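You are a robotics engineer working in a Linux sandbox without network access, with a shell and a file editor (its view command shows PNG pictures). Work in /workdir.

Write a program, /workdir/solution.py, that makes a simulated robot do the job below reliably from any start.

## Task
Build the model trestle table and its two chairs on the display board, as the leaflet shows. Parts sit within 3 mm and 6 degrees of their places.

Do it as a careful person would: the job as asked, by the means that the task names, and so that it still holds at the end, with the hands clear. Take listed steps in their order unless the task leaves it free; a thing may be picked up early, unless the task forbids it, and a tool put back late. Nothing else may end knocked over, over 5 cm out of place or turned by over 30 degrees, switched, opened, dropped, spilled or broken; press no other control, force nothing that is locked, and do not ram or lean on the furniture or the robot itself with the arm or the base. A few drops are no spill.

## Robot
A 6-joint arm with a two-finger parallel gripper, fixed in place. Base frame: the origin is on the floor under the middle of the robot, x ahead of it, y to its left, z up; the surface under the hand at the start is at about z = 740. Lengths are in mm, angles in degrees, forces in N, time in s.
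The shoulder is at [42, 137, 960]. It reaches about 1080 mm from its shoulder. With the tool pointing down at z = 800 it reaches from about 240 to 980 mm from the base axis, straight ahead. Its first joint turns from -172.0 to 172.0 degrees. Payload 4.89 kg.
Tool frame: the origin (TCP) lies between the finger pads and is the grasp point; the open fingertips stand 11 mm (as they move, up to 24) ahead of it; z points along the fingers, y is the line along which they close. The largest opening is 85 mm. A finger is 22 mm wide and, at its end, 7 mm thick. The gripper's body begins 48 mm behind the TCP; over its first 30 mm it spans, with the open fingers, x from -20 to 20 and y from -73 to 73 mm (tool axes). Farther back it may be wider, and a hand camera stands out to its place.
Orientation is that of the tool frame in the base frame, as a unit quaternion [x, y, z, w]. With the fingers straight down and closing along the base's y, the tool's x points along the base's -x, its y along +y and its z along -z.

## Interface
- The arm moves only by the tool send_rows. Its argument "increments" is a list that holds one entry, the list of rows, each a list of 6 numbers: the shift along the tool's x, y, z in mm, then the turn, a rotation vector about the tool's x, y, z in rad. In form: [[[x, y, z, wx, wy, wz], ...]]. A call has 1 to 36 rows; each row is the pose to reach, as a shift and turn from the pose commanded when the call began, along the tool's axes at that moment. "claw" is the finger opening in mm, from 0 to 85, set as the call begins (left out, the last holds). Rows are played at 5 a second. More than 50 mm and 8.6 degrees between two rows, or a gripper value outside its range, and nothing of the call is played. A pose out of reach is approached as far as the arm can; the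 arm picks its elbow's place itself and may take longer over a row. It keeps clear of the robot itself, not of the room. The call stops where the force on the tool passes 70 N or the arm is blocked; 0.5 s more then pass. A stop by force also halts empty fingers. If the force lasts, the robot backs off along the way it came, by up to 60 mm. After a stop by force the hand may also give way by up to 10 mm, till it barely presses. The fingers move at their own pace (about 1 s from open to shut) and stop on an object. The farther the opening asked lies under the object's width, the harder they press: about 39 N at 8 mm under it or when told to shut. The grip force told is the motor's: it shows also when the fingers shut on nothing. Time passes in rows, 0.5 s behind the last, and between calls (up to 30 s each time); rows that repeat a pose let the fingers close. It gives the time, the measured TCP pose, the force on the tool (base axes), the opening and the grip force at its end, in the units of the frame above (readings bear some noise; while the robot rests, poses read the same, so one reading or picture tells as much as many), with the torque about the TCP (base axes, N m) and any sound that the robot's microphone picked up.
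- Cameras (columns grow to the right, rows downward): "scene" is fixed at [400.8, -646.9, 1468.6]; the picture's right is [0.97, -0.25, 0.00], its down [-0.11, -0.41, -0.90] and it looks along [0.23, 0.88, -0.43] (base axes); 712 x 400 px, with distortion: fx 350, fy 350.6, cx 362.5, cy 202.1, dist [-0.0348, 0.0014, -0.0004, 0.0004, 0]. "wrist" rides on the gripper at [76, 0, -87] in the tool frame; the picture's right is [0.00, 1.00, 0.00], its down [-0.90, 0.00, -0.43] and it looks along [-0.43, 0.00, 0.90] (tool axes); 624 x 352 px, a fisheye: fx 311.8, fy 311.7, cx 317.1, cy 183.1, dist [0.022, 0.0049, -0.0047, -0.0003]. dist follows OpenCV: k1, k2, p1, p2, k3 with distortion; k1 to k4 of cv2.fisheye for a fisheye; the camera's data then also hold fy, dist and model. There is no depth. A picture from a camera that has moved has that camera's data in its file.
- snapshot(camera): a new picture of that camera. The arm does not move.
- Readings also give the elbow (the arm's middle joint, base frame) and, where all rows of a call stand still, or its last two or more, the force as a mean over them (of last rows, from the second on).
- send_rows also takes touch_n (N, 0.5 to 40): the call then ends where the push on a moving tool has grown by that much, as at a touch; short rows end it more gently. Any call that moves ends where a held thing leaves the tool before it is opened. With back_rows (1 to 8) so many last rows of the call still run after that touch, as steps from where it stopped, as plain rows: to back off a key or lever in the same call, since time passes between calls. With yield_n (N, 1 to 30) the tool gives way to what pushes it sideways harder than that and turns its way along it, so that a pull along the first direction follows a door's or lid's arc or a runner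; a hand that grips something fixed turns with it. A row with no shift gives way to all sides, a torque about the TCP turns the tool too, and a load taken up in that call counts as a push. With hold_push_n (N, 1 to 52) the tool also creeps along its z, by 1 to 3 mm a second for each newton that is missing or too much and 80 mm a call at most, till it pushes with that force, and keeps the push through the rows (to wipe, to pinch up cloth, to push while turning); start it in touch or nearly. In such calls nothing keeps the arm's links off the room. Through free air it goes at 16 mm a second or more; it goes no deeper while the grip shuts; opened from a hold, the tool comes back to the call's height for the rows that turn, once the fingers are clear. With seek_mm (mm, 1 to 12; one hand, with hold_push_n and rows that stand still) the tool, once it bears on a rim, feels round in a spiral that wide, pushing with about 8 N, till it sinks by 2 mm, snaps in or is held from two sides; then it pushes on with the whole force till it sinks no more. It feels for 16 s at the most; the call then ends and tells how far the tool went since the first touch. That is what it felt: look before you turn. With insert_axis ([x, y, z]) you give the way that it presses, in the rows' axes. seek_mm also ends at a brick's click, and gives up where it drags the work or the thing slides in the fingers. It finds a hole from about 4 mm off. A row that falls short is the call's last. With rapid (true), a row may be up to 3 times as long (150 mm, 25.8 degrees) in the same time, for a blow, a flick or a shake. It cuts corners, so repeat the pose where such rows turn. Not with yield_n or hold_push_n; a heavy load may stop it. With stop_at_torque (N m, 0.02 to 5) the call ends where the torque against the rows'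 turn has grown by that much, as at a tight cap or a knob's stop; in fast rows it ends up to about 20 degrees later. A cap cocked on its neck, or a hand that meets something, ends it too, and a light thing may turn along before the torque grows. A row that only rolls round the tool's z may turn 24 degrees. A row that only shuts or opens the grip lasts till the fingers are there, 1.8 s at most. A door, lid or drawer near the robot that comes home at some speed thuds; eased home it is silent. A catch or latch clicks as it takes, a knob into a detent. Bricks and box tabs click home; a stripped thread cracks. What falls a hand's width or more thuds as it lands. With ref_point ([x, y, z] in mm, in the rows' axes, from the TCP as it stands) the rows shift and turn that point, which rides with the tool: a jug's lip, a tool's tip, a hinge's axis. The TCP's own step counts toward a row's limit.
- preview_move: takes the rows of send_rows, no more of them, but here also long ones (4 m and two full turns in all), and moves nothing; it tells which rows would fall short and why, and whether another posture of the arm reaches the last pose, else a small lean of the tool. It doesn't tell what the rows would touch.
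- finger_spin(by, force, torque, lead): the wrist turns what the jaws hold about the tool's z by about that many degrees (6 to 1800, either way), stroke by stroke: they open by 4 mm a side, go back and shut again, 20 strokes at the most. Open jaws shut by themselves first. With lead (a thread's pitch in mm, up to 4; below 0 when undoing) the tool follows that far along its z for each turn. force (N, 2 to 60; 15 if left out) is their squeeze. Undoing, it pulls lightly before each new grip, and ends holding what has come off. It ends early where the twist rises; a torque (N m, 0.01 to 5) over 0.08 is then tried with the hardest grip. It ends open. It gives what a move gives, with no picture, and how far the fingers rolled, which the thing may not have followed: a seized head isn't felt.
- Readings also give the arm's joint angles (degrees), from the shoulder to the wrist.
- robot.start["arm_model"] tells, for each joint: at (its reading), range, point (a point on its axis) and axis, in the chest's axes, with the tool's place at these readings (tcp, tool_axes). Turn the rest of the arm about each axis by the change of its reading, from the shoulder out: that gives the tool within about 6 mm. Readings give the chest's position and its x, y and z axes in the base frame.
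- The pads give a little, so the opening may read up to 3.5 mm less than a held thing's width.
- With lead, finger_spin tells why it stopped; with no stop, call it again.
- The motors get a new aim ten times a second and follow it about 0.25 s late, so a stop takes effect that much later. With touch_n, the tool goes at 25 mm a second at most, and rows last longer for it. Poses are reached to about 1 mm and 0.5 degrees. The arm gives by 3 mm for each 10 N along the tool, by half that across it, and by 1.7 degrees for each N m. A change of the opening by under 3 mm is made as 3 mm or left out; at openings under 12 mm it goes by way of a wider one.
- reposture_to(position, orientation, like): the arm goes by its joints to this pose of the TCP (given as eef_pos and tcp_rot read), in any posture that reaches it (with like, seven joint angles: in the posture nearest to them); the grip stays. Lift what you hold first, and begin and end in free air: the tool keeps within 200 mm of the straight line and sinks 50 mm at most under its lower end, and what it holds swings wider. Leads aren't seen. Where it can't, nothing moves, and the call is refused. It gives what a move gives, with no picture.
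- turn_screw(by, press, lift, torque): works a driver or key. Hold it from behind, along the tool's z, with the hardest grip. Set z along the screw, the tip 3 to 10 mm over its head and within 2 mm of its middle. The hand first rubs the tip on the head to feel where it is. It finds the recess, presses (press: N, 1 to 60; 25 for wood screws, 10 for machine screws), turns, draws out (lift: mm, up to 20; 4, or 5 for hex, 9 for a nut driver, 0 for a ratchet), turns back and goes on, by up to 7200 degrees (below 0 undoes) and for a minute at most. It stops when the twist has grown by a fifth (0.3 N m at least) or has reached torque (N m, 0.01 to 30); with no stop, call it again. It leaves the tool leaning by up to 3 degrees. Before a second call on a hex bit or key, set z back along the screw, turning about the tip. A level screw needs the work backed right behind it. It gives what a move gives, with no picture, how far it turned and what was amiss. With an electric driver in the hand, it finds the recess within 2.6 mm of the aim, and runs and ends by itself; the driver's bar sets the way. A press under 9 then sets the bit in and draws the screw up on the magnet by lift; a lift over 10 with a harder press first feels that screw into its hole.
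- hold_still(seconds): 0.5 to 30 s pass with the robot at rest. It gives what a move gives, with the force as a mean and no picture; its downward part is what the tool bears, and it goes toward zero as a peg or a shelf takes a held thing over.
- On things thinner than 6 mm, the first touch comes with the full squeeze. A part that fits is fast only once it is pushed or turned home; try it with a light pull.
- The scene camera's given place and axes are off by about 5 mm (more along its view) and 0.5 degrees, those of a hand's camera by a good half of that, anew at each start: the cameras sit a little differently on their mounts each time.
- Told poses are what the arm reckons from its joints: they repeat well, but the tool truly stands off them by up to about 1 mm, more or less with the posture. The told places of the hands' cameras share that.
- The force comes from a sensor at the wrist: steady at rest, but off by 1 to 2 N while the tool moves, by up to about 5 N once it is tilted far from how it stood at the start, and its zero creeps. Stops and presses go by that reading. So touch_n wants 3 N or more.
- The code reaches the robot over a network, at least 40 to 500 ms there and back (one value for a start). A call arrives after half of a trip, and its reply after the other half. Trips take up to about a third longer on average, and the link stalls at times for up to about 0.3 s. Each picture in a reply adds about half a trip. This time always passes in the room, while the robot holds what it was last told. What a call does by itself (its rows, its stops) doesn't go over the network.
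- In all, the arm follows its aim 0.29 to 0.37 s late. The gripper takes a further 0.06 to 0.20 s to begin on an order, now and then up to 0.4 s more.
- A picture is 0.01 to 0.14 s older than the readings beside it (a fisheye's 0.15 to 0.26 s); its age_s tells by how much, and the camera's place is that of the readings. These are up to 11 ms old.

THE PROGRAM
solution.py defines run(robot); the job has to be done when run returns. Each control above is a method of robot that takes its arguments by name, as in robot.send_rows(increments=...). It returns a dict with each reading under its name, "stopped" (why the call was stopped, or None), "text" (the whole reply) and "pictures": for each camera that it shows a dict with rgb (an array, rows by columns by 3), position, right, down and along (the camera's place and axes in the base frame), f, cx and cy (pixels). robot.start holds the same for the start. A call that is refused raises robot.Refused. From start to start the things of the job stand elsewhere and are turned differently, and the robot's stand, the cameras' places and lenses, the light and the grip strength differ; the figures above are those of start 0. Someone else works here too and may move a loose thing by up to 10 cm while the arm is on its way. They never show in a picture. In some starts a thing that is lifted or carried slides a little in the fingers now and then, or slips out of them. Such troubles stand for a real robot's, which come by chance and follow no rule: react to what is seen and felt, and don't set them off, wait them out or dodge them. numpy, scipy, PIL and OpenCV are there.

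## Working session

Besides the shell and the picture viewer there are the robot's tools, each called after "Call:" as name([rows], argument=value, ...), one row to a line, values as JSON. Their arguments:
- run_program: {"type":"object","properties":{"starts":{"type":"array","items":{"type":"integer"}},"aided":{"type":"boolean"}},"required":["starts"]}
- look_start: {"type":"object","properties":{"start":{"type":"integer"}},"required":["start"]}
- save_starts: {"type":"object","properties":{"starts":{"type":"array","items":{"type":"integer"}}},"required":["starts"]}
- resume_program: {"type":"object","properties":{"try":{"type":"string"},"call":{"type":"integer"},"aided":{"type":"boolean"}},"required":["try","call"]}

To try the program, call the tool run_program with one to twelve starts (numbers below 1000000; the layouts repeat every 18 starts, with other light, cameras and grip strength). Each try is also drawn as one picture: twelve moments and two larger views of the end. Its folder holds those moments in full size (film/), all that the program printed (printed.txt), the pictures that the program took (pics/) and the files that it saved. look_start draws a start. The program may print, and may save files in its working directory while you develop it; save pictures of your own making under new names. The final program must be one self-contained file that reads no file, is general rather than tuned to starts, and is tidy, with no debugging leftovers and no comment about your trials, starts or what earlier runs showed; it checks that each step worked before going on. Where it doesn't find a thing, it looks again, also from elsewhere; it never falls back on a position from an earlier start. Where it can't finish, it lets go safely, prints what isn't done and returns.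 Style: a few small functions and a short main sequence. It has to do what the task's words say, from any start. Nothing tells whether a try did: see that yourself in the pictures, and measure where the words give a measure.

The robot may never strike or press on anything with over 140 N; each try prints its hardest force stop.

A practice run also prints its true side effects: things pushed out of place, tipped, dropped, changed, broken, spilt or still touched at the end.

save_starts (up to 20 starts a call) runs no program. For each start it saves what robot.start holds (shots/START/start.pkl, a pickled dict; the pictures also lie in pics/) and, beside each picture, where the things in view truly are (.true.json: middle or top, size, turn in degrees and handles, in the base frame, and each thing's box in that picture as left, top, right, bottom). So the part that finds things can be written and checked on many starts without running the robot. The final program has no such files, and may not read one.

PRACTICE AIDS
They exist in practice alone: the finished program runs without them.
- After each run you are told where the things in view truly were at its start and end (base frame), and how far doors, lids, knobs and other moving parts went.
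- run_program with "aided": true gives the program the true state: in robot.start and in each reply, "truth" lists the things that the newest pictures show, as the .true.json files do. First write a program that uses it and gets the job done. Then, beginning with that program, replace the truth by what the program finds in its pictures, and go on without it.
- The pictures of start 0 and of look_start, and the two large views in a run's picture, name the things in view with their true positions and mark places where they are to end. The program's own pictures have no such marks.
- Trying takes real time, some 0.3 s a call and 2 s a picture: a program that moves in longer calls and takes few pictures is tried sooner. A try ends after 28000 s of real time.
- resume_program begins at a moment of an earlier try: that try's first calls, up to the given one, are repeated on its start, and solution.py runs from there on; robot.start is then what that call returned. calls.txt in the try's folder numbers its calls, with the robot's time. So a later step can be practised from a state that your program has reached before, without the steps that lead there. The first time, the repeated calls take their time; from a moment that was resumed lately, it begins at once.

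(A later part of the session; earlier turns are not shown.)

```bash
cd /workdir && cat src/00_head.py src/10_geometry.py src/20_shapes.py src/30_kit.py
```

```text
"""Builds the model trestle table and its two chairs on the display board.

The wrist camera is calibrated on the board, and the parts are found by fitting their shapes to its
pictures. Each part is then gripped, measured in the fingers, lowered into its joint by touch and checked.
"""
from dataclasses import dataclass, replace
from functools import cached_property, lru_cache
from itertools import chain, product

import cv2
import numpy as np
from scipy.ndimage import gaussian_filter1d, map_coordinates
from scipy.spatial.transform import Rotation

X, Y, Z = np.eye(3)


class Trouble(Exception):
    """The job can't go on."""


# ---------------------------------------------------------------- poses (4 x 4, mm)

def shift(x=0.0, y=0.0, z=0.0):
    pose = np.eye(4)
    pose[:3, 3] = x, y, z
    return pose


def turn(axis, degrees):
    return twist(np.r_[0, 0, 0, np.radians(degrees) * np.asarray(axis)])


def twist(vector):
    """The pose for a shift and a rotation vector."""
    pose = shift(*vector[:3])
    pose[:3, :3] = cv2.Rodrigues(np.array(vector[3:], float))[0]
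    return pose


def untwist(pose):
    return np.r_[pose[:3, 3], Rotation.from_matrix(pose[:3, :3]).as_rotvec()]


def inv(pose):
    back = np.eye(4)
    back[:3, :3], back[:3, 3] = pose[:3, :3].T, -pose[:3, 3] @ pose[:3, :3]
    return back


def apply(pose, points):
    return np.asarray(points, float) @ pose[:3, :3].T + pose[:3, 3]


def grid(low, high, cell, z=0.0):
    """Rows of points over a level rectangle."""
    x, y = np.meshgrid(np.arange(low[0], high[0], cell), np.arange(low[1], high[1], cell))
    return np.stack([x, y, np.full(x.shape, z)], -1)


def unit(vectors):
    return vectors / (np.linalg.norm(vectors, axis=-1, keepdims=True) + 1e-12)


def gap(a, b):
    """Distance (mm) and angle (degrees) between two poses."""
    step = untwist(inv(a) @ b)
    return np.linalg.norm(step[:3]), np.degrees(np.linalg.norm(step[3:]))


def between(a, b, step):
    """Poses along the straight way from a to b, at most a step and 8 degrees apart; b is the last."""
    distance, angle = gap(a, b)
    count = max(1, int(np.ceil(max(distance / step, angle / 8))))
    return [a @ twist(untwist(inv(a) @ b) * (k + 1) / count) for k in range(count)]


def heading(vector):
    return np.degrees(np.arctan2(vector[1], vector[0]))


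def tilt(pose):
    """How far the pose's z leans from the vertical (degrees)."""
    return np.degrees(np.arccos(np.clip(pose[2, 2], -1, 1)))


def wrap(degrees):
    return (degrees + 180) % 360 - 180


# ---------------------------------------------------------------- shapes

BENCH, WOOD, PALE, HOLE, CLOTH, LINE, SOCKET, RIM, HAND = range(9)
BRIGHTNESS = np.array([1.0, 0.45, 1.0, 0.12, 1.0, 0.65, 0.1, 0.25, np.nan])


def ring(x, y, z, wide, deep, sides=4):
    """The corners of a level rectangle, or of a regular polygon."""
    angles = (np.arange(sides) + 0.5) * 2 * np.pi / sides
    reach = 0.5 / (np.cos(np.pi / 4) if sides == 4 else 1)
    return np.c_[x + wide * reach * np.cos(angles), y + deep * reach * np.sin(angles), np.full(sides, z)]


def block(x, y, z, wide, deep, high, tone=WOOD, sides=4, bevel=0.0):
    """A list of convex solids, each as two rings of corners and a tone; the top may be bevelled."""
    neck = ring(x, y, z + high - 1.5 * bevel, wide, deep, sides)
    solids = [(ring(x, y, z, wide, deep, sides), neck, tone)]
    if bevel:
        solids.append((neck, ring(x, y, z + high, wide - 2 * bevel, deep - 2 * bevel, sides), tone))
    return solids


def patch(x, y, z, wide, deep, tone=HOLE, sides=4):
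    """A hole's mouth or a printed line on a level face."""
    return block(x, y, z - 0.02, wide, deep, 0.04, tone, sides)


def slab(outline, thick):
    """A convex outline in x and z, drawn out along y."""
    x, z = np.transpose(outline)
    return [(np.c_[x, 0 * x - thick / 2, z], np.c_[x, 0 * x + thick / 2, z], WOOD)]


def arch(z, inner, outer, thick, way):
    """Half a ring about height z; it bulges upward (way 1) or downward (way -1)."""
    rays = [np.array([np.cos(a), way * np.sin(a)]) for a in np.linspace(0, np.pi, 11)]
    return [solid for a, b in zip(rays, rays[1:])
            for solid in slab(np.array([a * inner, a * outer, b * outer, b * inner]) + [0, z], thick)]


class Shape:
    """A union of convex solids, with points spread along their edges."""

    def __init__(self, solids, pitch=2.0):
        self.tones = np.array([tone for _, _, tone in solids])
        self.corners = np.vstack([np.vstack(solid[:2]) for solid in solids])
        self.low, self.high = self.corners.min(0), self.corners.max(0)
        self.middle = (self.low + self.high) / 2
        self.rings = [np.vstack(solid[:2]) for solid in solids]
        self.planes = np.tile([0.0, 0, 0, 1e3], (len(solids), 2 + max(len(s[0]) for s in solids), 1))
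        marks = []
        for planes, (a, b, _) in zip(self.planes, solids):
            a2, b2, centre = np.roll(a, -1, 0), np.roll(b, -1, 0), (a + b).mean(0) / 2
            normals = unit(np.vstack([np.cross(a2 - a, b - a), np.cross(a[1] - a[0], a[2] - a[0]),
                                      np.cross(b[1] - b[0], b[2] - b[0])]))
            anchors = np.vstack([a, a[0], b[0]])
            normals *= np.sign(np.sum(normals * (anchors - centre), 1))[:, None]
            planes[:len(normals)] = np.c_[normals, np.sum(normals * anchors, 1)]
            for i in range(len(a)):
                edges = [(a[i], a2[i], normals[i], normals[-2]), (b[i], b2[i], normals[i], normals[-1]),
                         (a[i], b[i], normals[i], normals[(i - 1) % len(a)])]
                for p, q, left, right in edges if abs(a - b).max() > 0.1 else [(a[i], a2[i], *normals[-2:])]:
                    length = np.linalg.norm(q - p)
                    count = int(length / max(pitch, length / 40) + 0.5)
                    marks += [(p + (q - p) * (k + 1) / (count + 1), (q - p) / length, left, right) for k in range(count)]
        self.points, self.tangents, self.left, self.right = np.transpose(marks, (1, 0, 2))
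        self.hubs = np.array([r.mean(0) for r in self.rings])
        self.radii = np.array([np.linalg.norm(r - hub, axis=1).max() for r, hub in zip(self.rings, self.hubs)])

    def distance(self, points):
        """About how far the points lie outside each solid (below zero: inside)."""
        return (np.einsum('spk,nk->nsp', self.planes[..., :3], points) - self.planes[..., 3]).max(2)

    def cast(self, eye, rays):
        """Range, tone and face normal of what each ray from the eye meets first."""
        depth, tone, normal = np.full(len(rays), np.inf), np.full(len(rays), BENCH), np.zeros((len(rays), 3))
        hubs = self.hubs - eye
        ray, solid = np.nonzero(np.sum(hubs ** 2, 1) - np.maximum(rays @ hubs.T, 0) ** 2 < self.radii ** 2)
        planes = self.planes[solid]
        slope = np.einsum('npk,nk->np', planes[..., :3], rays[ray]) + 1e-12
        meet = (self.planes[..., 3] - self.planes[..., :3] @ eye)[solid] / slope
        enters = np.where(slope < 0, meet, -np.inf)
        enter, leave = enters.max(1), np.where(slope > 0, meet, np.inf).min(1)
        hits = np.nonzero((enter < leave) & (leave > 0))[0]
        hits = hits[np.argsort(-enter[hits])]
        depth[ray[hits]], tone[ray[hits]] = enter[hits], self.tones[solid[hits]]
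        normal[ray[hits]] = planes[hits, enters[hits].argmax(1), :3]
        return depth, tone, normal


def cast(bodies, eye, rays):
    """Like Shape.cast, for a list of (shape, pose)."""
    depth, tone, normal = np.full(len(rays), np.inf), np.full(len(rays), BENCH), np.zeros((len(rays), 3))
    for shape, pose in bodies:
        hub = apply(pose, shape.middle) - eye
        near = np.nonzero(hub @ hub - np.maximum(rays @ hub, 0) ** 2 < np.sum((shape.high - shape.middle) ** 2))[0]
        if len(near):
            d, t, n = shape.cast(apply(inv(pose), eye), rays[near] @ pose[:3, :3])
            first = d < depth[near]
            depth[near[first]], tone[near[first]], normal[near[first]] = d[first], t[first], n[first] @ pose[:3, :3].T
    return depth, tone, normal


# ---------------------------------------------------------------- the kit (origin under each part's middle)

BOTH = (-1, 1)
DECK = 13.8             # the board's thickness
TABLE_Y = -31.6         # the table's long axis on the board; the chairs stand toward +y


def board_shape():
    solids = block(0, 0, 0, 290.2, 220.2, DECK, RIM) + patch(0, 0, DECK, 290.2, 220.2, CLOTH)
    for k in range(-2, 2):
        solids += patch(0, 11.5 + 57.2 * k, DECK + 0.03, 288, 3.4, LINE)
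    for k in range(-2, 3):
        for y0, y1 in ((-109, -93), (-78, -36), (-21, 21), (37, 78), (94, 109)):
            solids += patch(13.05 + 58 * k, (y0 + y1) / 2, DECK + 0.03, 3.4, y1 - y0, LINE)
    for side in BOTH:
        solids += [s for x in (34.5, 81.5) for y in (52.4, 95.9) for s in patch(side * x, y, DECK + 0.06, 7.2, 7.2, SOCKET)]
        solids += [s for y in BOTH for s in block(side * 78, TABLE_Y + 42.2 * y, DECK, 6.2, 6.2, 8.5, PALE)]
    return Shape(solids, pitch=3)


def frame_shape():
    solids = block(0, 0, 46.2, 55.4, 53.4, 7.3) + block(0, -24.4, 53.5, 55.4, 4.6, 3.5) + block(0, 20.45, 53.5, 55.4, 12.5, 3.5)
    for side in BOTH:
        solids += block(side * 24.95, -3.95, 53.5, 5.5, 36.5, 3.5) + patch(side * 22.5, 21.15, 57, 5.8, 5.8)
        solids += block(side * 23.5, -0.65, 20.3, 3, 43.6, 3)
        solids += block(side * 23.5, -22.4, 0, 7, 7, 46.3) + block(side * 23.5, 21.1, 0, 7, 7, 46.3)
    return Shape(solids)


def seat_shape():
    rings = [ring(0, 0, z, 42.6 - 2 * inset, 34.6 - 2 * inset) for z, inset in ((0, 2), (2, 0), (11.8, 0), (13.8, 2))]
    return Shape([(a, b, WOOD) for a, b in zip(rings, rings[1:])])


def splat_shape():
    solids = block(0, 0, 53.2, 45, 4.5, 4.3) + block(0, 0, 16.2, 45, 4.5, 4.3) + block(0, 0, 33, 8, 5, 8)
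    for side in BOTH:
        solids += block(side * 22.5, 0, 0, 5.2, 5.2, 8, PALE) + block(side * 22.5, 0, 8, 6.75, 6.65, 49.5)
        solids += block(side * 22.5, 0, 57.5, 5.2, 5.2, 7.5, PALE, bevel=1)
    return Shape(solids)


def holes(xs, z, wide, deep, sides=4):
    return [solid for x in xs for solid in patch(x, 0, z, wide, deep, sides=sides)]


def foot_shape():
    solids = slab([(-55.8, 0), (55.8, 0), (55.8, 8.6), (52.4, 12), (-52.4, 12), (-55.8, 8.6)], 17.4)
    for side in BOTH:
        solids += patch(side * 42.2, 0, 12, 6.7, 6.7) + patch(side * 42.2, 0, 0, 6.7, 6.7)
        solids += block(side * 23, 0, 12, 6.2, 6.2, 8, PALE, bevel=1)
    return Shape(solids)


def lower_shape():
    return Shape(arch(0, 16.4, 29.7, 13.7, 1) + block(0, 0, 20, 20, 13.7, 9.8) + block(0, 0, 29.8, 8.2, 6.2, 22, PALE, bevel=1))


def upper_shape():
    tenons = [s for side in BOTH for s in block(side * 23, 0, 29.7, 6.1, 6.1, 8, PALE, bevel=1)]
    return Shape(arch(29.7, 16.2, 29.8, 13.7, -1) + block(0, 0, 0, 21, 13.7, 8) + tenons)


def bearer_shape():
    dowels = [s for k in (-1, 0, 1) for s in block(k * 46.2, 0, 8.6, 5.4, 5.4, 8.5, PALE, 8, bevel=1.2)]
    return Shape(block(0, 0, 0, 127.8, 15.9, 8.6) + dowels + holes((-23, 23), 8.6, 6.5, 6.5) + holes((-23, 23), 0, 6.5, 6.5))


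def bar_shape(length, width, hole, sides):
    return Shape(block(0, 0, 0, length, width, 8.4) + holes((-78, 78), 8.4, *hole, sides))


BOARD = board_shape()
LEAFLET = Shape([s for k in range(9) for s in block(0, 100 + 4 * k, 30 * k, 430, 200 - 21 * k, 30, CLOTH)], pitch=20)
SHAPES = {
    'frame': frame_shape(),
    'seat': seat_shape(),
    'splat': splat_shape(),
    'crest': Shape(block(0, 0, 0, 58.4, 10.3, 16.3) + holes((-22.5, 22.5), 0, 5.8, 5.8)),
    'foot': foot_shape(),
    'lower': lower_shape(),
    'stretcher': bar_shape(207.2, 17.8, (6.6, 8.6), 4),
    'upper': upper_shape(),
    'bearer': bearer_shape(),
    'plank': bar_shape(259.6, 44.1, (5.8, 5.8), 8),
}

# The ways in which each kind can lie, with how unusual they are.
UPRIGHT, ON_SIDE = [(np.eye(4), 0.0)], [(turn(X, 90 * side), 0.1) for side in BOTH]
RESTS = {
    'frame': UPRIGHT + ON_SIDE + [(turn(X, 180), 0.1)] + [(turn(Y, 90 * side), 0.1) for side in BOTH],
    'seat': UPRIGHT,
    'splat': UPRIGHT + ON_SIDE,
    'crest': UPRIGHT + ON_SIDE[:1],
    'foot': UPRIGHT + ON_SIDE,
    'lower': UPRIGHT + ON_SIDE,
    'stretcher': UPRIGHT,
    'upper': UPRIGHT + ON_SIDE + [(turn(Y, 16 * side), 0.1) for side in BOTH],
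    'bearer': UPRIGHT + ON_SIDE,
    'plank': UPRIGHT,
}
LEVELS = {kind: (0, 4) if kind == 'splat' else (0, 12) for kind in SHAPES}     # on the bench, or in a jig or rack
# Turns that leave a part's outline much the same, so that only its holes tell them apart.
LOOKALIKES = {
    'frame': [turn(Z, 90 * k) for k in (1, 2, 3)],
    'seat': [turn(Z, 90)],
    'crest': [shift(z=8.15) @ turn(X, 90 * k) @ shift(z=-8.15) for k in (1, 2, 3)],
}
BARS = ('foot', 'stretcher', 'bearer')      # these fall upright when they are tipped far enough
COUNTS = {kind: {'stretcher': 1, 'plank': 3}.get(kind, 2) for kind in SHAPES}

# How far each kind sinks over its pegs, or into its holes.
SINK = {'frame': 5.0, 'seat': 3.5, 'splat': 8.0, 'crest': 7.5, 'foot': 8.5,
        'lower': 8.0, 'stretcher': 22.0, 'upper': 13.6, 'bearer': 8.0, 'plank': 8.5}


def along(stations, z, deep, high):
    return [(1, (x, 0, z), (24, deep, high), abs(x) / 20) for x in np.unique(np.outer(stations, BOTH))]


# Boxes by which each kind can be gripped: the axis along which the fingers close, middle, size and a cost.
HANDLES = {
    'frame': [(0, (0, 0, 51.6), (55.4, 53.4, 10.8), 0), (1, (0, 0, 51.6), (55.4, 53.4, 10.8), 0.7)],
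    'seat': [(0, (0, 0, 7), (43, 35, 11), 0.3), (1, (0, 0, 7), (43, 35, 11), 0)],
    'splat': [(0, (0, 0, 43), (51.8, 6.6, 29), 0)],
    'crest': [(0, (0, 0, 8.2), (58.4, 10.3, 16.3), 0), (1, (0, 0, 8.2), (30, 10.3, 16.3), 1)],
    'foot': along((0, 12, 24, 36), 6, 17.4, 12) + [(2, (0, 0, 6), (16, 17.4, 12), 1)],
    'lower': [(1, (0, 0, 23), (24, 13.7, 13.4), 0), (0, (0, 0, 42), (8.2, 6.2, 18), 2), (0, (0, 0, 4), (59.2, 13.7, 8), 2)],
    'stretcher': along((0, 15, 30, 45), 4.2, 17.8, 8.4) + [(2, (0, 0, 4.2), (24, 17.8, 8.4), 1)],
    'upper': [(1, (0, 0, 8), (30, 13.7, 16), 0), (0, (0, 0, 25), (59.4, 13.7, 9.4), 1)],
    'bearer': along((0, 12, 24, 36, 48), 4.3, 15.9, 8.6) + [(2, (23 * side, 0, 4.3), (16, 15.9, 8.6), 1) for side in BOTH],
    'plank': along((0, 20, 40, 60, 80, 100), 4.2, 44.1, 8.4),
}
```

```bash
cd /workdir && cat src/40_vision.py src/50_arm.py src/60_board.py
```

```text
# ---------------------------------------------------------------- pictures and edge fitting

MOUNT = shift(76.5, 0, -86.55) @ turn(Y, -25.48) @ turn(Z, 90)   # the wrist camera in the tool frame


def tip_reach(opening):
    """How far the fingertips stand ahead of the TCP."""
    return 24.5 - 57 + np.sqrt(57 ** 2 - (opening / 2 - 5) ** 2)


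@lru_cache(maxsize=None)
def hand_shape(opening):
    """The fingers with their links, then the gripper's body, the camera and the wrist, in the tool frame."""
    tip, solids = tip_reach(opening), []
    for side in (-1, 1):
        rings = [ring(0, side * (opening / 2 + out), tip - back, wide, deep) for out, back, wide, deep in
                 ((3.8, 0, 22, 7.6), (5, 20, 22, 10), (7.5, 37, 24, 15), (10, 37, 39, 20), (16, 46, 39, 32), (17, 56, 39, 32))]
        rings.append(ring(0, side * 38, -85, 39, 68))
        solids += [(rings[k + 1], rings[k], HAND) for k in (0, 1, 3, 4, 5)]
    solids += block(0, 0, -80, 42, 90, 30, HAND) + block(0, 0, -300, 92, 92, 222, HAND, 8)
    solids += block(82, 0, -126, 44, 46, 48, HAND) + block(52, 0, -150, 50, 20, 45, HAND) + block(-45, 0, -130, 30, 46, 48, HAND)
    return Shape(solids + block(0, 0, -300, 124, 124, 115, HAND, 8), pitch=3.5)


class Camera:
    """What is learnt about the wrist camera: its error on its mount, and the bench's colour as it shows it."""

    def __init__(self):
        self.correction, self.tint = np.eye(4), np.array([0.26, -0.42])


class View:
    """A picture from the wrist camera."""

    def __init__(self, picture, opening, camera):
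        self.camera, self.wood, self.rgb = camera, None, picture['rgb'].astype(np.float32)
        self.grey = self.rgb @ np.float32([0.45, 0.45, 0.1])
        self.focal = np.array([picture['f'], picture['fy']])
        self.centre = np.array([picture['cx'], picture['cy']])
        self.dist = np.array(picture['dist'])
        self.told = shift(*picture['position'])
        axes = np.stack([picture['right'], picture['down'], picture['along']], 1)
        self.told[:3, :3] = Rotation.from_matrix(axes).as_matrix()
        self.tool, self.fix = self.told @ inv(MOUNT), np.eye(4)
        self.clear = 1 - self.cover([apply(self.tool, corners) for corners in hand_shape(round(opening)).rings[:10]])
        self.clear = cv2.erode(self.clear, np.ones((7, 7)), borderValue=0)

    @property
    def pose(self):
        return self.fix @ self.told @ self.camera.correction

    @property
    def eye(self):
        return self.pose[:3, 3]

    @cached_property
    def paleness(self):
        """Brightness, weighted so that the dark red wood stands out from shadows on the bench."""
        return self.rgb @ np.float32([-2, 1 + 2 * np.exp(self.camera.tint[0]), 0])

    @cached_property
    def hues(self):
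        """How much redder and how much bluer than green each pixel is."""
        logs = np.log(cv2.GaussianBlur(self.rgb, (0, 0), 0.7) + 4)
        return logs[..., ::2] - logs[..., 1:2]

    @cached_property
    def roughness(self):
        """The contrast round each pixel."""
        logs = np.log(cv2.GaussianBlur(self.grey, (0, 0), 1) + 8)
        return cv2.dilate(cv2.morphologyEx(logs, cv2.MORPH_GRADIENT, np.ones((5, 5))), np.ones((7, 7)))

    def cover(self, solids):
        """The pixels covered by convex solids, given by their corners."""
        mask = np.zeros(self.grey.shape, np.uint8)
        for corners in solids:
            lines = corners[:, None, None] + np.linspace(0, 1, 5)[:, None] * (corners - corners[:, None])[:, :, None]
            cv2.fillConvexPoly(mask, cv2.convexHull(np.int32(self.pixels(lines.reshape(-1, 3)))), 1)
        return mask

    def lens(self, local):
        """The pixels of points in the camera's frame."""
        radius = np.hypot(local[..., 0], local[..., 1]) + 1e-9
        angle = np.minimum(np.arctan2(radius, local[..., 2]), 1.5)
        bent = angle * (1 + angle ** 2 * np.polyval(self.dist[::-1], angle ** 2))
        return self.centre + self.focal * local[..., :2] * (bent / radius)[..., None]

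    def pixels(self, points):
        return self.lens(apply(inv(self.pose), points))

    def sample(self, image, points):
        """The values of an image at a list or a grid of points."""
        pixels = self.pixels(points if np.ndim(points) == 3 else np.reshape(points, (1, -1, 3))).astype(np.float32)
        if not pixels.size:
            return np.zeros((0, *image.shape[2:]))
        return cv2.remap(image, pixels, None, cv2.INTER_LINEAR).reshape(np.shape(points)[:-1] + image.shape[2:])

    def sees(self, points):
        """Whether these points are in the picture and clear of the fingers."""
        return self.sample(self.clear, points) > 0


class Edges:
    """Where a shape's edges should show in a view, and how strong an edge the picture has near each."""
    STEP = 0.5

    def __init__(self, view, shape, pose, others, reach):
        points, tangents = apply(pose, shape.points), shape.tangents @ pose[:3, :3].T
        sight = shape.points - apply(inv(pose), view.eye)
        left, right = np.sum(sight * shape.left, 1) < 0, np.sum(sight * shape.right, 1) < 0
        sharp = np.sum(shape.left * shape.right, 1) < 0.75
        keep = np.nonzero(((left != right) | (left & sharp)) & view.sees(points))[0]
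        sight = points[keep] - view.eye
        distance = np.linalg.norm(sight, axis=1)
        across = unit(np.cross(tangents[keep], sight))
        wide = distance / view.focal[0] * 2.0
        offsets = np.stack([-wide, 0 * wide - 0.1, 0 * wide + 0.1, wide])[..., None]
        hits = cast([(shape, pose)] + others, view.eye, unit(sight + offsets * across).reshape(-1, 3))
        depth, tone, normal = (a.reshape(4, len(keep), *a.shape[1:]) for a in hits)
        depth = np.minimum(depth, 1e4)
        step = np.log(BRIGHTNESS[tone[2]] / BRIGHTNESS[tone[1]])
        crease = (tone[1] == WOOD) & (tone[2] == WOOD) & (
            (np.sum(normal[1] * normal[2], 1) < 0.5) | (abs(depth[1] - depth[2]) > 4))
        crease &= (np.sum(normal[0] * normal[1], 1) > 0.9) & (np.sum(normal[2] * normal[3], 1) > 0.9)
        good = ((abs(step) > 0.3) | crease) & (depth[1:3].max(0) > distance - 0.6)
        good &= (tone[0] == tone[1]) & (tone[2] == tone[3])
        self.index = keep[good]
        self.view, self.points, self.tones = view, shape.points[self.index], tone[1:3, good].T
        self.sign = np.where(crease, 0, np.sign(step))[good]
        self.trust = np.where(crease[good] | (self.tones == HOLE).any(1), 0.3, 1.0)
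        self.origin = view.pixels(points[self.index])
        self.along = unit(view.pixels(points[self.index] + 0.1 * tangents[self.index]) - self.origin)
        self.normal = self.along[:, ::-1] * [1, -1]
        self.normal *= np.sign(np.sum(self.normal * (
            view.pixels(points[self.index] + 0.1 * across[good]) - self.origin), 1))[:, None]
        self.search(reach)

    def search(self, reach):
        """Find the few strongest edges of the right sense on each point's normal."""
        steps = np.arange(-reach - 2, reach + 2.01, self.STEP)
        grid = (self.origin[:, None, None] + steps[:, None, None] * self.normal[:, None, None]
                + np.array([-1, 0, 1])[:, None] * self.along[:, None, None])
        grey, pale = (map_coordinates(image, [grid[..., 1], grid[..., 0]], order=1, mode='nearest').mean(2)
                      for image in (self.view.grey, self.view.paleness))
        outline = (self.tones == WOOD).any(1) & (self.trust == 1)
        profile = np.where(outline[:, None], 0.7 * pale, grey)
        slope = gaussian_filter1d(profile, 1.4, order=1, mode='nearest') / self.STEP
        slope = np.where(self.sign[:, None] == 0, abs(slope), slope * self.sign[:, None])
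        before, at, after = slope[:, 1:-3], slope[:, 2:-2], slope[:, 3:-1]
        peaks = np.where((at > before) & (at >= after) & (at > 0), at, 0)
        fine = steps[2:-2] + self.STEP * 0.5 * (after - before) / np.maximum(2 * at - before - after, 1e-6)
        level = gaussian_filter1d(grey, 3.0, mode='nearest')[:, 2:-2] + 15
        best = np.argsort(-peaks, 1)[:, :4]
        self.offsets = np.take_along_axis(np.where(peaks > 0, fine, 0), best, 1)
        contrast = np.take_along_axis(peaks / level, best, 1)
        self.strength = contrast ** 2 / (contrast ** 2 + 0.06 ** 2)

    def moved(self, local):
        """How far the points have moved along their normals, with the shape at this pose to the camera."""
        return np.sum((self.view.lens(apply(local, self.points)) - self.origin) * self.normal, 1)

    def match(self, local, spread):
        """The miss (px) and weight of each point against its likeliest edge."""
        miss = self.offsets - self.moved(local)[:, None]
        weight = self.strength / (1 + (miss / spread) ** 2) ** 2
        best = weight.argmax(1)[:, None]
        return np.take_along_axis(miss, best, 1)[:, 0], np.take_along_axis(weight, best, 1)[:, 0] * self.trust


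def solve(edges, locals_of, start, slack, spreads):
    """Robust least squares: the parameters, loosely held at zero, that put the edges on the pictures."""
    values = np.array(start, float)
    for spread in spreads:
        now = locals_of(values)
        miss, weight = np.hstack([e.match(local, spread) for e, local in zip(edges, now)])
        base = np.hstack([e.moved(local) for e, local in zip(edges, now)])
        slopes = np.stack([np.hstack([e.moved(local) for e, local in zip(edges, locals_of(values + step))]) - base
                           for step in np.eye(len(values)) * 1e-4], 1) / 1e-4
        weight = weight / (1 + spread ** 2)
        stiffness = slopes.T @ (slopes * weight[:, None]) + np.diag(slack ** -2.0)
        values += np.linalg.solve(stiffness, slopes.T @ (weight * miss) - values / slack ** 2)
    return values


def refine(shape, pose, views, slack, others=(), reaches=(8, 3), frame=None):
    """Fit a pose to the views. slack: how far it may shift (mm) and turn (degrees) along the frame's axes."""
    frame = shift(*apply(pose, shape.middle)) if frame is None else frame
    slack, rest = np.array(slack) * np.repeat([1, np.pi / 180], 3), inv(frame) @ pose
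    cameras, values = [inv(view.pose) @ frame for view in views], np.zeros(6)
    for reach in reaches:
        edges = [Edges(view, shape, frame @ twist(values) @ rest, list(others), reach) for view in views]
        values = solve(edges, lambda v: [camera @ twist(v) @ rest for camera in cameras], values, slack,
                       np.geomspace(0.6 * reach, 0.25 * reach, 4))
    pose = frame @ twist(values) @ rest
    weights = np.hstack([e.match(inv(e.view.pose) @ pose, 1.5)[1] for e in edges])
    return pose, weights.sum() / (sum(e.trust.sum() for e in edges) + 5)


# ---------------------------------------------------------------- the arm

SHOULDER = np.array([60.0, 0.0, 960.0])   # where the first two joint axes cross
BENCH_Z = 740.0


def pointing(point, yaw, lean=0.0):
    """The tool pointing down, its camera on the near side of the heading yaw, its fingers leaning along it."""
    return shift(*point) @ turn(Z, yaw) @ turn(Y, 180 - lean)


def bearing(point):
    return heading(np.asarray(point)[:2] - SHOULDER[:2])


def posture(tools):
    """How far the wrist is from the shoulder (mm) and how far the last joint is rolled (degrees)."""
    x, y, z, point = np.moveaxis(tools[..., :3, :], -1, 0)
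    wrist = point - 242 * z - SHOULDER
    swing = np.arctan2(wrist[..., 1], wrist[..., 0]) - np.arcsin(np.minimum(1, 134 / np.hypot(wrist[..., 0], wrist[..., 1])))
    side = np.stack([-np.sin(swing), np.cos(swing), 0 * swing], -1)
    link = unit(np.cross(z, side))
    stretch = np.linalg.norm(wrist - 134 * side - 100 * link, axis=-1)
    return stretch, np.degrees(np.arctan2(np.sum(link * y, -1), -np.sum(link * x, -1)))


def reachable(tool, limit=808.0):
    stretch, roll = posture(tool)
    return 300 < stretch < limit and abs(roll) < 150


class Arm:
    """Moves the tool through poses in the base frame and keeps the latest readings."""

    def __init__(self, robot):
        self.robot, self.camera, self.offset = robot, Camera(), np.zeros(3)
        self.read(robot.start)

    def read(self, reply):
        self.reply = reply
        self.pose = shift(*reply['eef_pos'] + self.offset)
        self.pose[:3, :3] = Rotation.from_quat(reply['tcp_rot']).as_matrix()
        self.force, self.width, self.stopped = np.array(reply['wrist_force']), reply['width'], reply['stopped']

    def move(self, *poses, step=40.0, rest=0, **options):
        """Go through the poses in straight lines; tells whether it went all the way."""
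        path = [pose for a, b in zip((self.pose, *poses), poses) for pose in between(a, b, step)] + [poses[-1]] * rest
        for first in range(0, len(path), 36):
            rows = [untwist(inv(self.pose) @ pose).tolist() for pose in path[first:first + 36]]
            self.read(self.robot.send_rows(increments=[rows], **options))
            if self.stopped:
                break
        return not self.stopped

    def nudge(self, offset, step=40.0, rest=0, **options):
        """Shift by so much (base axes) from the pose last commanded."""
        count = max(1, int(np.ceil(np.linalg.norm(offset) / step)))
        row = np.r_[np.asarray(offset) @ self.pose[:3, :3], 0, 0, 0]
        rows = [(row * min(k + 1, count) / count).tolist() for k in range(count + rest)]
        self.read(self.robot.send_rows(increments=[rows], **options))

    def grip(self, opening):
        self.nudge([0, 0, 0], claw=float(opening))

    def travel(self, goal, height, **options):
        """Rise to the height, cross over and come down to the goal."""
        rise, fall = (withdrawn(pose, min(pose[2, 3] + 50, height)) for pose in (self.pose, goal))
        return self.move(rise, *crossing(self.pose, goal, height), fall, goal, rest=2, **options)

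    def look(self):
        """Take a picture; it also tells the tool's pose more finely than the readings do."""
        view = View(self.robot.snapshot(camera='wrist')['pictures']['wrist'], self.width, self.camera)
        self.offset = self.offset + view.tool[:3, 3] - self.pose[:3, 3]
        self.pose = view.tool
        return view


def withdrawn(tool, height):
    """The pose lifted to at least this height, and drawn in as far as the arm needs for that."""
    tool = shift(z=max(0, height - tool[2, 3])) @ tool
    inward = shift(*-4 * unit((tool[:3, 3] - SHOULDER) * [1, 1, 0]))
    for _ in range(80):
        if posture(tool)[0] > 812:
            tool = inward @ tool
    return tool


def crossing(start, goal, height):
    """The way at this height from over one pose to over another, with the wrist turning the free way round."""
    ends = [withdrawn(pose, height) for pose in (start, goal)]
    rolls = [posture(pose)[1] for pose in ends]
    if abs(rolls[0] - rolls[1]) > 120:
        middle = (ends[0][:3, 3] + ends[1][:3, 3]) / 2
        ends.insert(1, withdrawn(pointing(middle, bearing(middle) - 12 - np.mean(rolls)), height))
    return ends[:1] + [withdrawn(pose, 0) for a, b in zip(ends, ends[1:]) for pose in between(a, b, 39)]


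def vantage(target, yaw, distance, lean=-12.0):
    """A tool pose that has the target in clear sight, as steeply from above as the arm's reach allows."""
    sight = apply(MOUNT, distance * unit(np.array([0, -0.14, 1])))
    swing = wrap(yaw - bearing(target))
    for k in range(24):
        tool = pointing(target, yaw - (swing - np.clip(swing, -25, 25)) * min(1, k / 12), lean + 2.5 * k) @ shift(*-sight)
        if reachable(tool):
            break
    return withdrawn(tool, 0)


# ---------------------------------------------------------------- the board, and the camera's true mounting

def board_guesses(view):
    """Poses of blue patches about as large as the board."""
    low, cell = view.eye[:2] - 600, 3
    points = grid(low, low + 1200, cell, BENCH_Z + DECK)
    rgb = cv2.GaussianBlur(view.sample(view.rgb, points), (0, 0), 1)
    blue = view.sees(points) & (rgb[..., 2] > 0.74 * rgb[..., 0]) & (rgb[..., 1] > 40)
    blue = cv2.morphologyEx(np.uint8(blue), cv2.MORPH_CLOSE, np.ones((9, 9)))
    blue = cv2.morphologyEx(blue, cv2.MORPH_OPEN, np.ones((5, 5)))
    for outline in cv2.findContours(blue, cv2.RETR_EXTERNAL, cv2.CHAIN_APPROX_SIMPLE)[0]:
        centre, sides, angle = cv2.minAreaRect(outline)
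        if abs(max(sides) * cell - 290) < 45 and abs(min(sides) * cell - 220) < 45:
            place = shift(*low + np.array(centre) * cell, BENCH_Z)
            yield from (place @ turn(Z, angle + 90 * (sides[0] < sides[1]) + flip) for flip in (0, 180))


def spot_board(view):
    fits = [refine(BOARD, guess, [view], (15, 15, 8, 1, 1, 5), reaches=(16, 8, 3)) for guess in board_guesses(view)]
    pose, quality = max(fits, key=lambda fit: fit[1], default=(None, 0))
    return pose if quality > 0.3 else None


def find_board(arm):
    """Look over the bench, ever farther to the sides, till the board shows."""
    ahead = bearing(arm.pose[:3, 3])
    for swing in (0, 20, 40, 60, -20, -40, -60, 80, -80):
        for radius in (620, 480, 760):
            point = apply(turn(Z, ahead + swing), [radius, 0, 0]) + [*SHOULDER[:2], BENCH_Z]
            arm.travel(vantage(point, ahead + swing, 520), BENCH_Z + 350, claw=85)
            board = spot_board(arm.look())
            if board is not None:
                return board
    raise Trouble('the display board was not found')


def calibrate(camera, board, views, reaches):
    """Fit the board's pose together with the camera's error on its mount."""
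    values = np.r_[untwist(camera.correction), np.zeros(6)]
    slack = np.array([5, 5, 5, 0.01, 0.01, 0.01, 10, 10, 5, 0.002, 0.002, 0.1])
    for reach in reaches:
        edges = [Edges(view, BOARD, board @ twist(values[6:]), [], reach) for view in views]
        values = solve(edges, lambda v: [inv(view.told @ twist(v[:6])) @ board @ twist(v[6:]) for view in views],
                       values, slack, np.geomspace(0.6 * reach, 0.25 * reach, 4))
        camera.correction = twist(values[:6])
    return board @ twist(values[6:])


def circle_board(arm, board):
    """Pictures of the board from several sides."""
    views, centre = [], apply(board, [0, 0, DECK])
    for swing, lean, distance in ((0, -20, 330), (-80, -25, 270), (-60, 20, 270), (0, 25, 270), (60, 20, 270),
                                  (80, -25, 270), (0, -5, 230)):
        arm.travel(vantage(centre, bearing(centre) + swing, distance, lean), BENCH_Z + 120)
        views.append(arm.look())
    return views


def survey(arm, board, aside=0.0):
    """Overlapping pictures of the bench all round the board."""
    views = []
    for y, xs in ((-170, (-350, -130, 90, 290, 480)), (130, (480, 290, 90, -130, -330))):
        for x in xs:
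            arm.travel(vantage(apply(board, [x + aside, y - abs(aside), 0]), heading(board[:3, 1]), 400), BENCH_Z + 230)
            views.append(arm.look())
    return views
```

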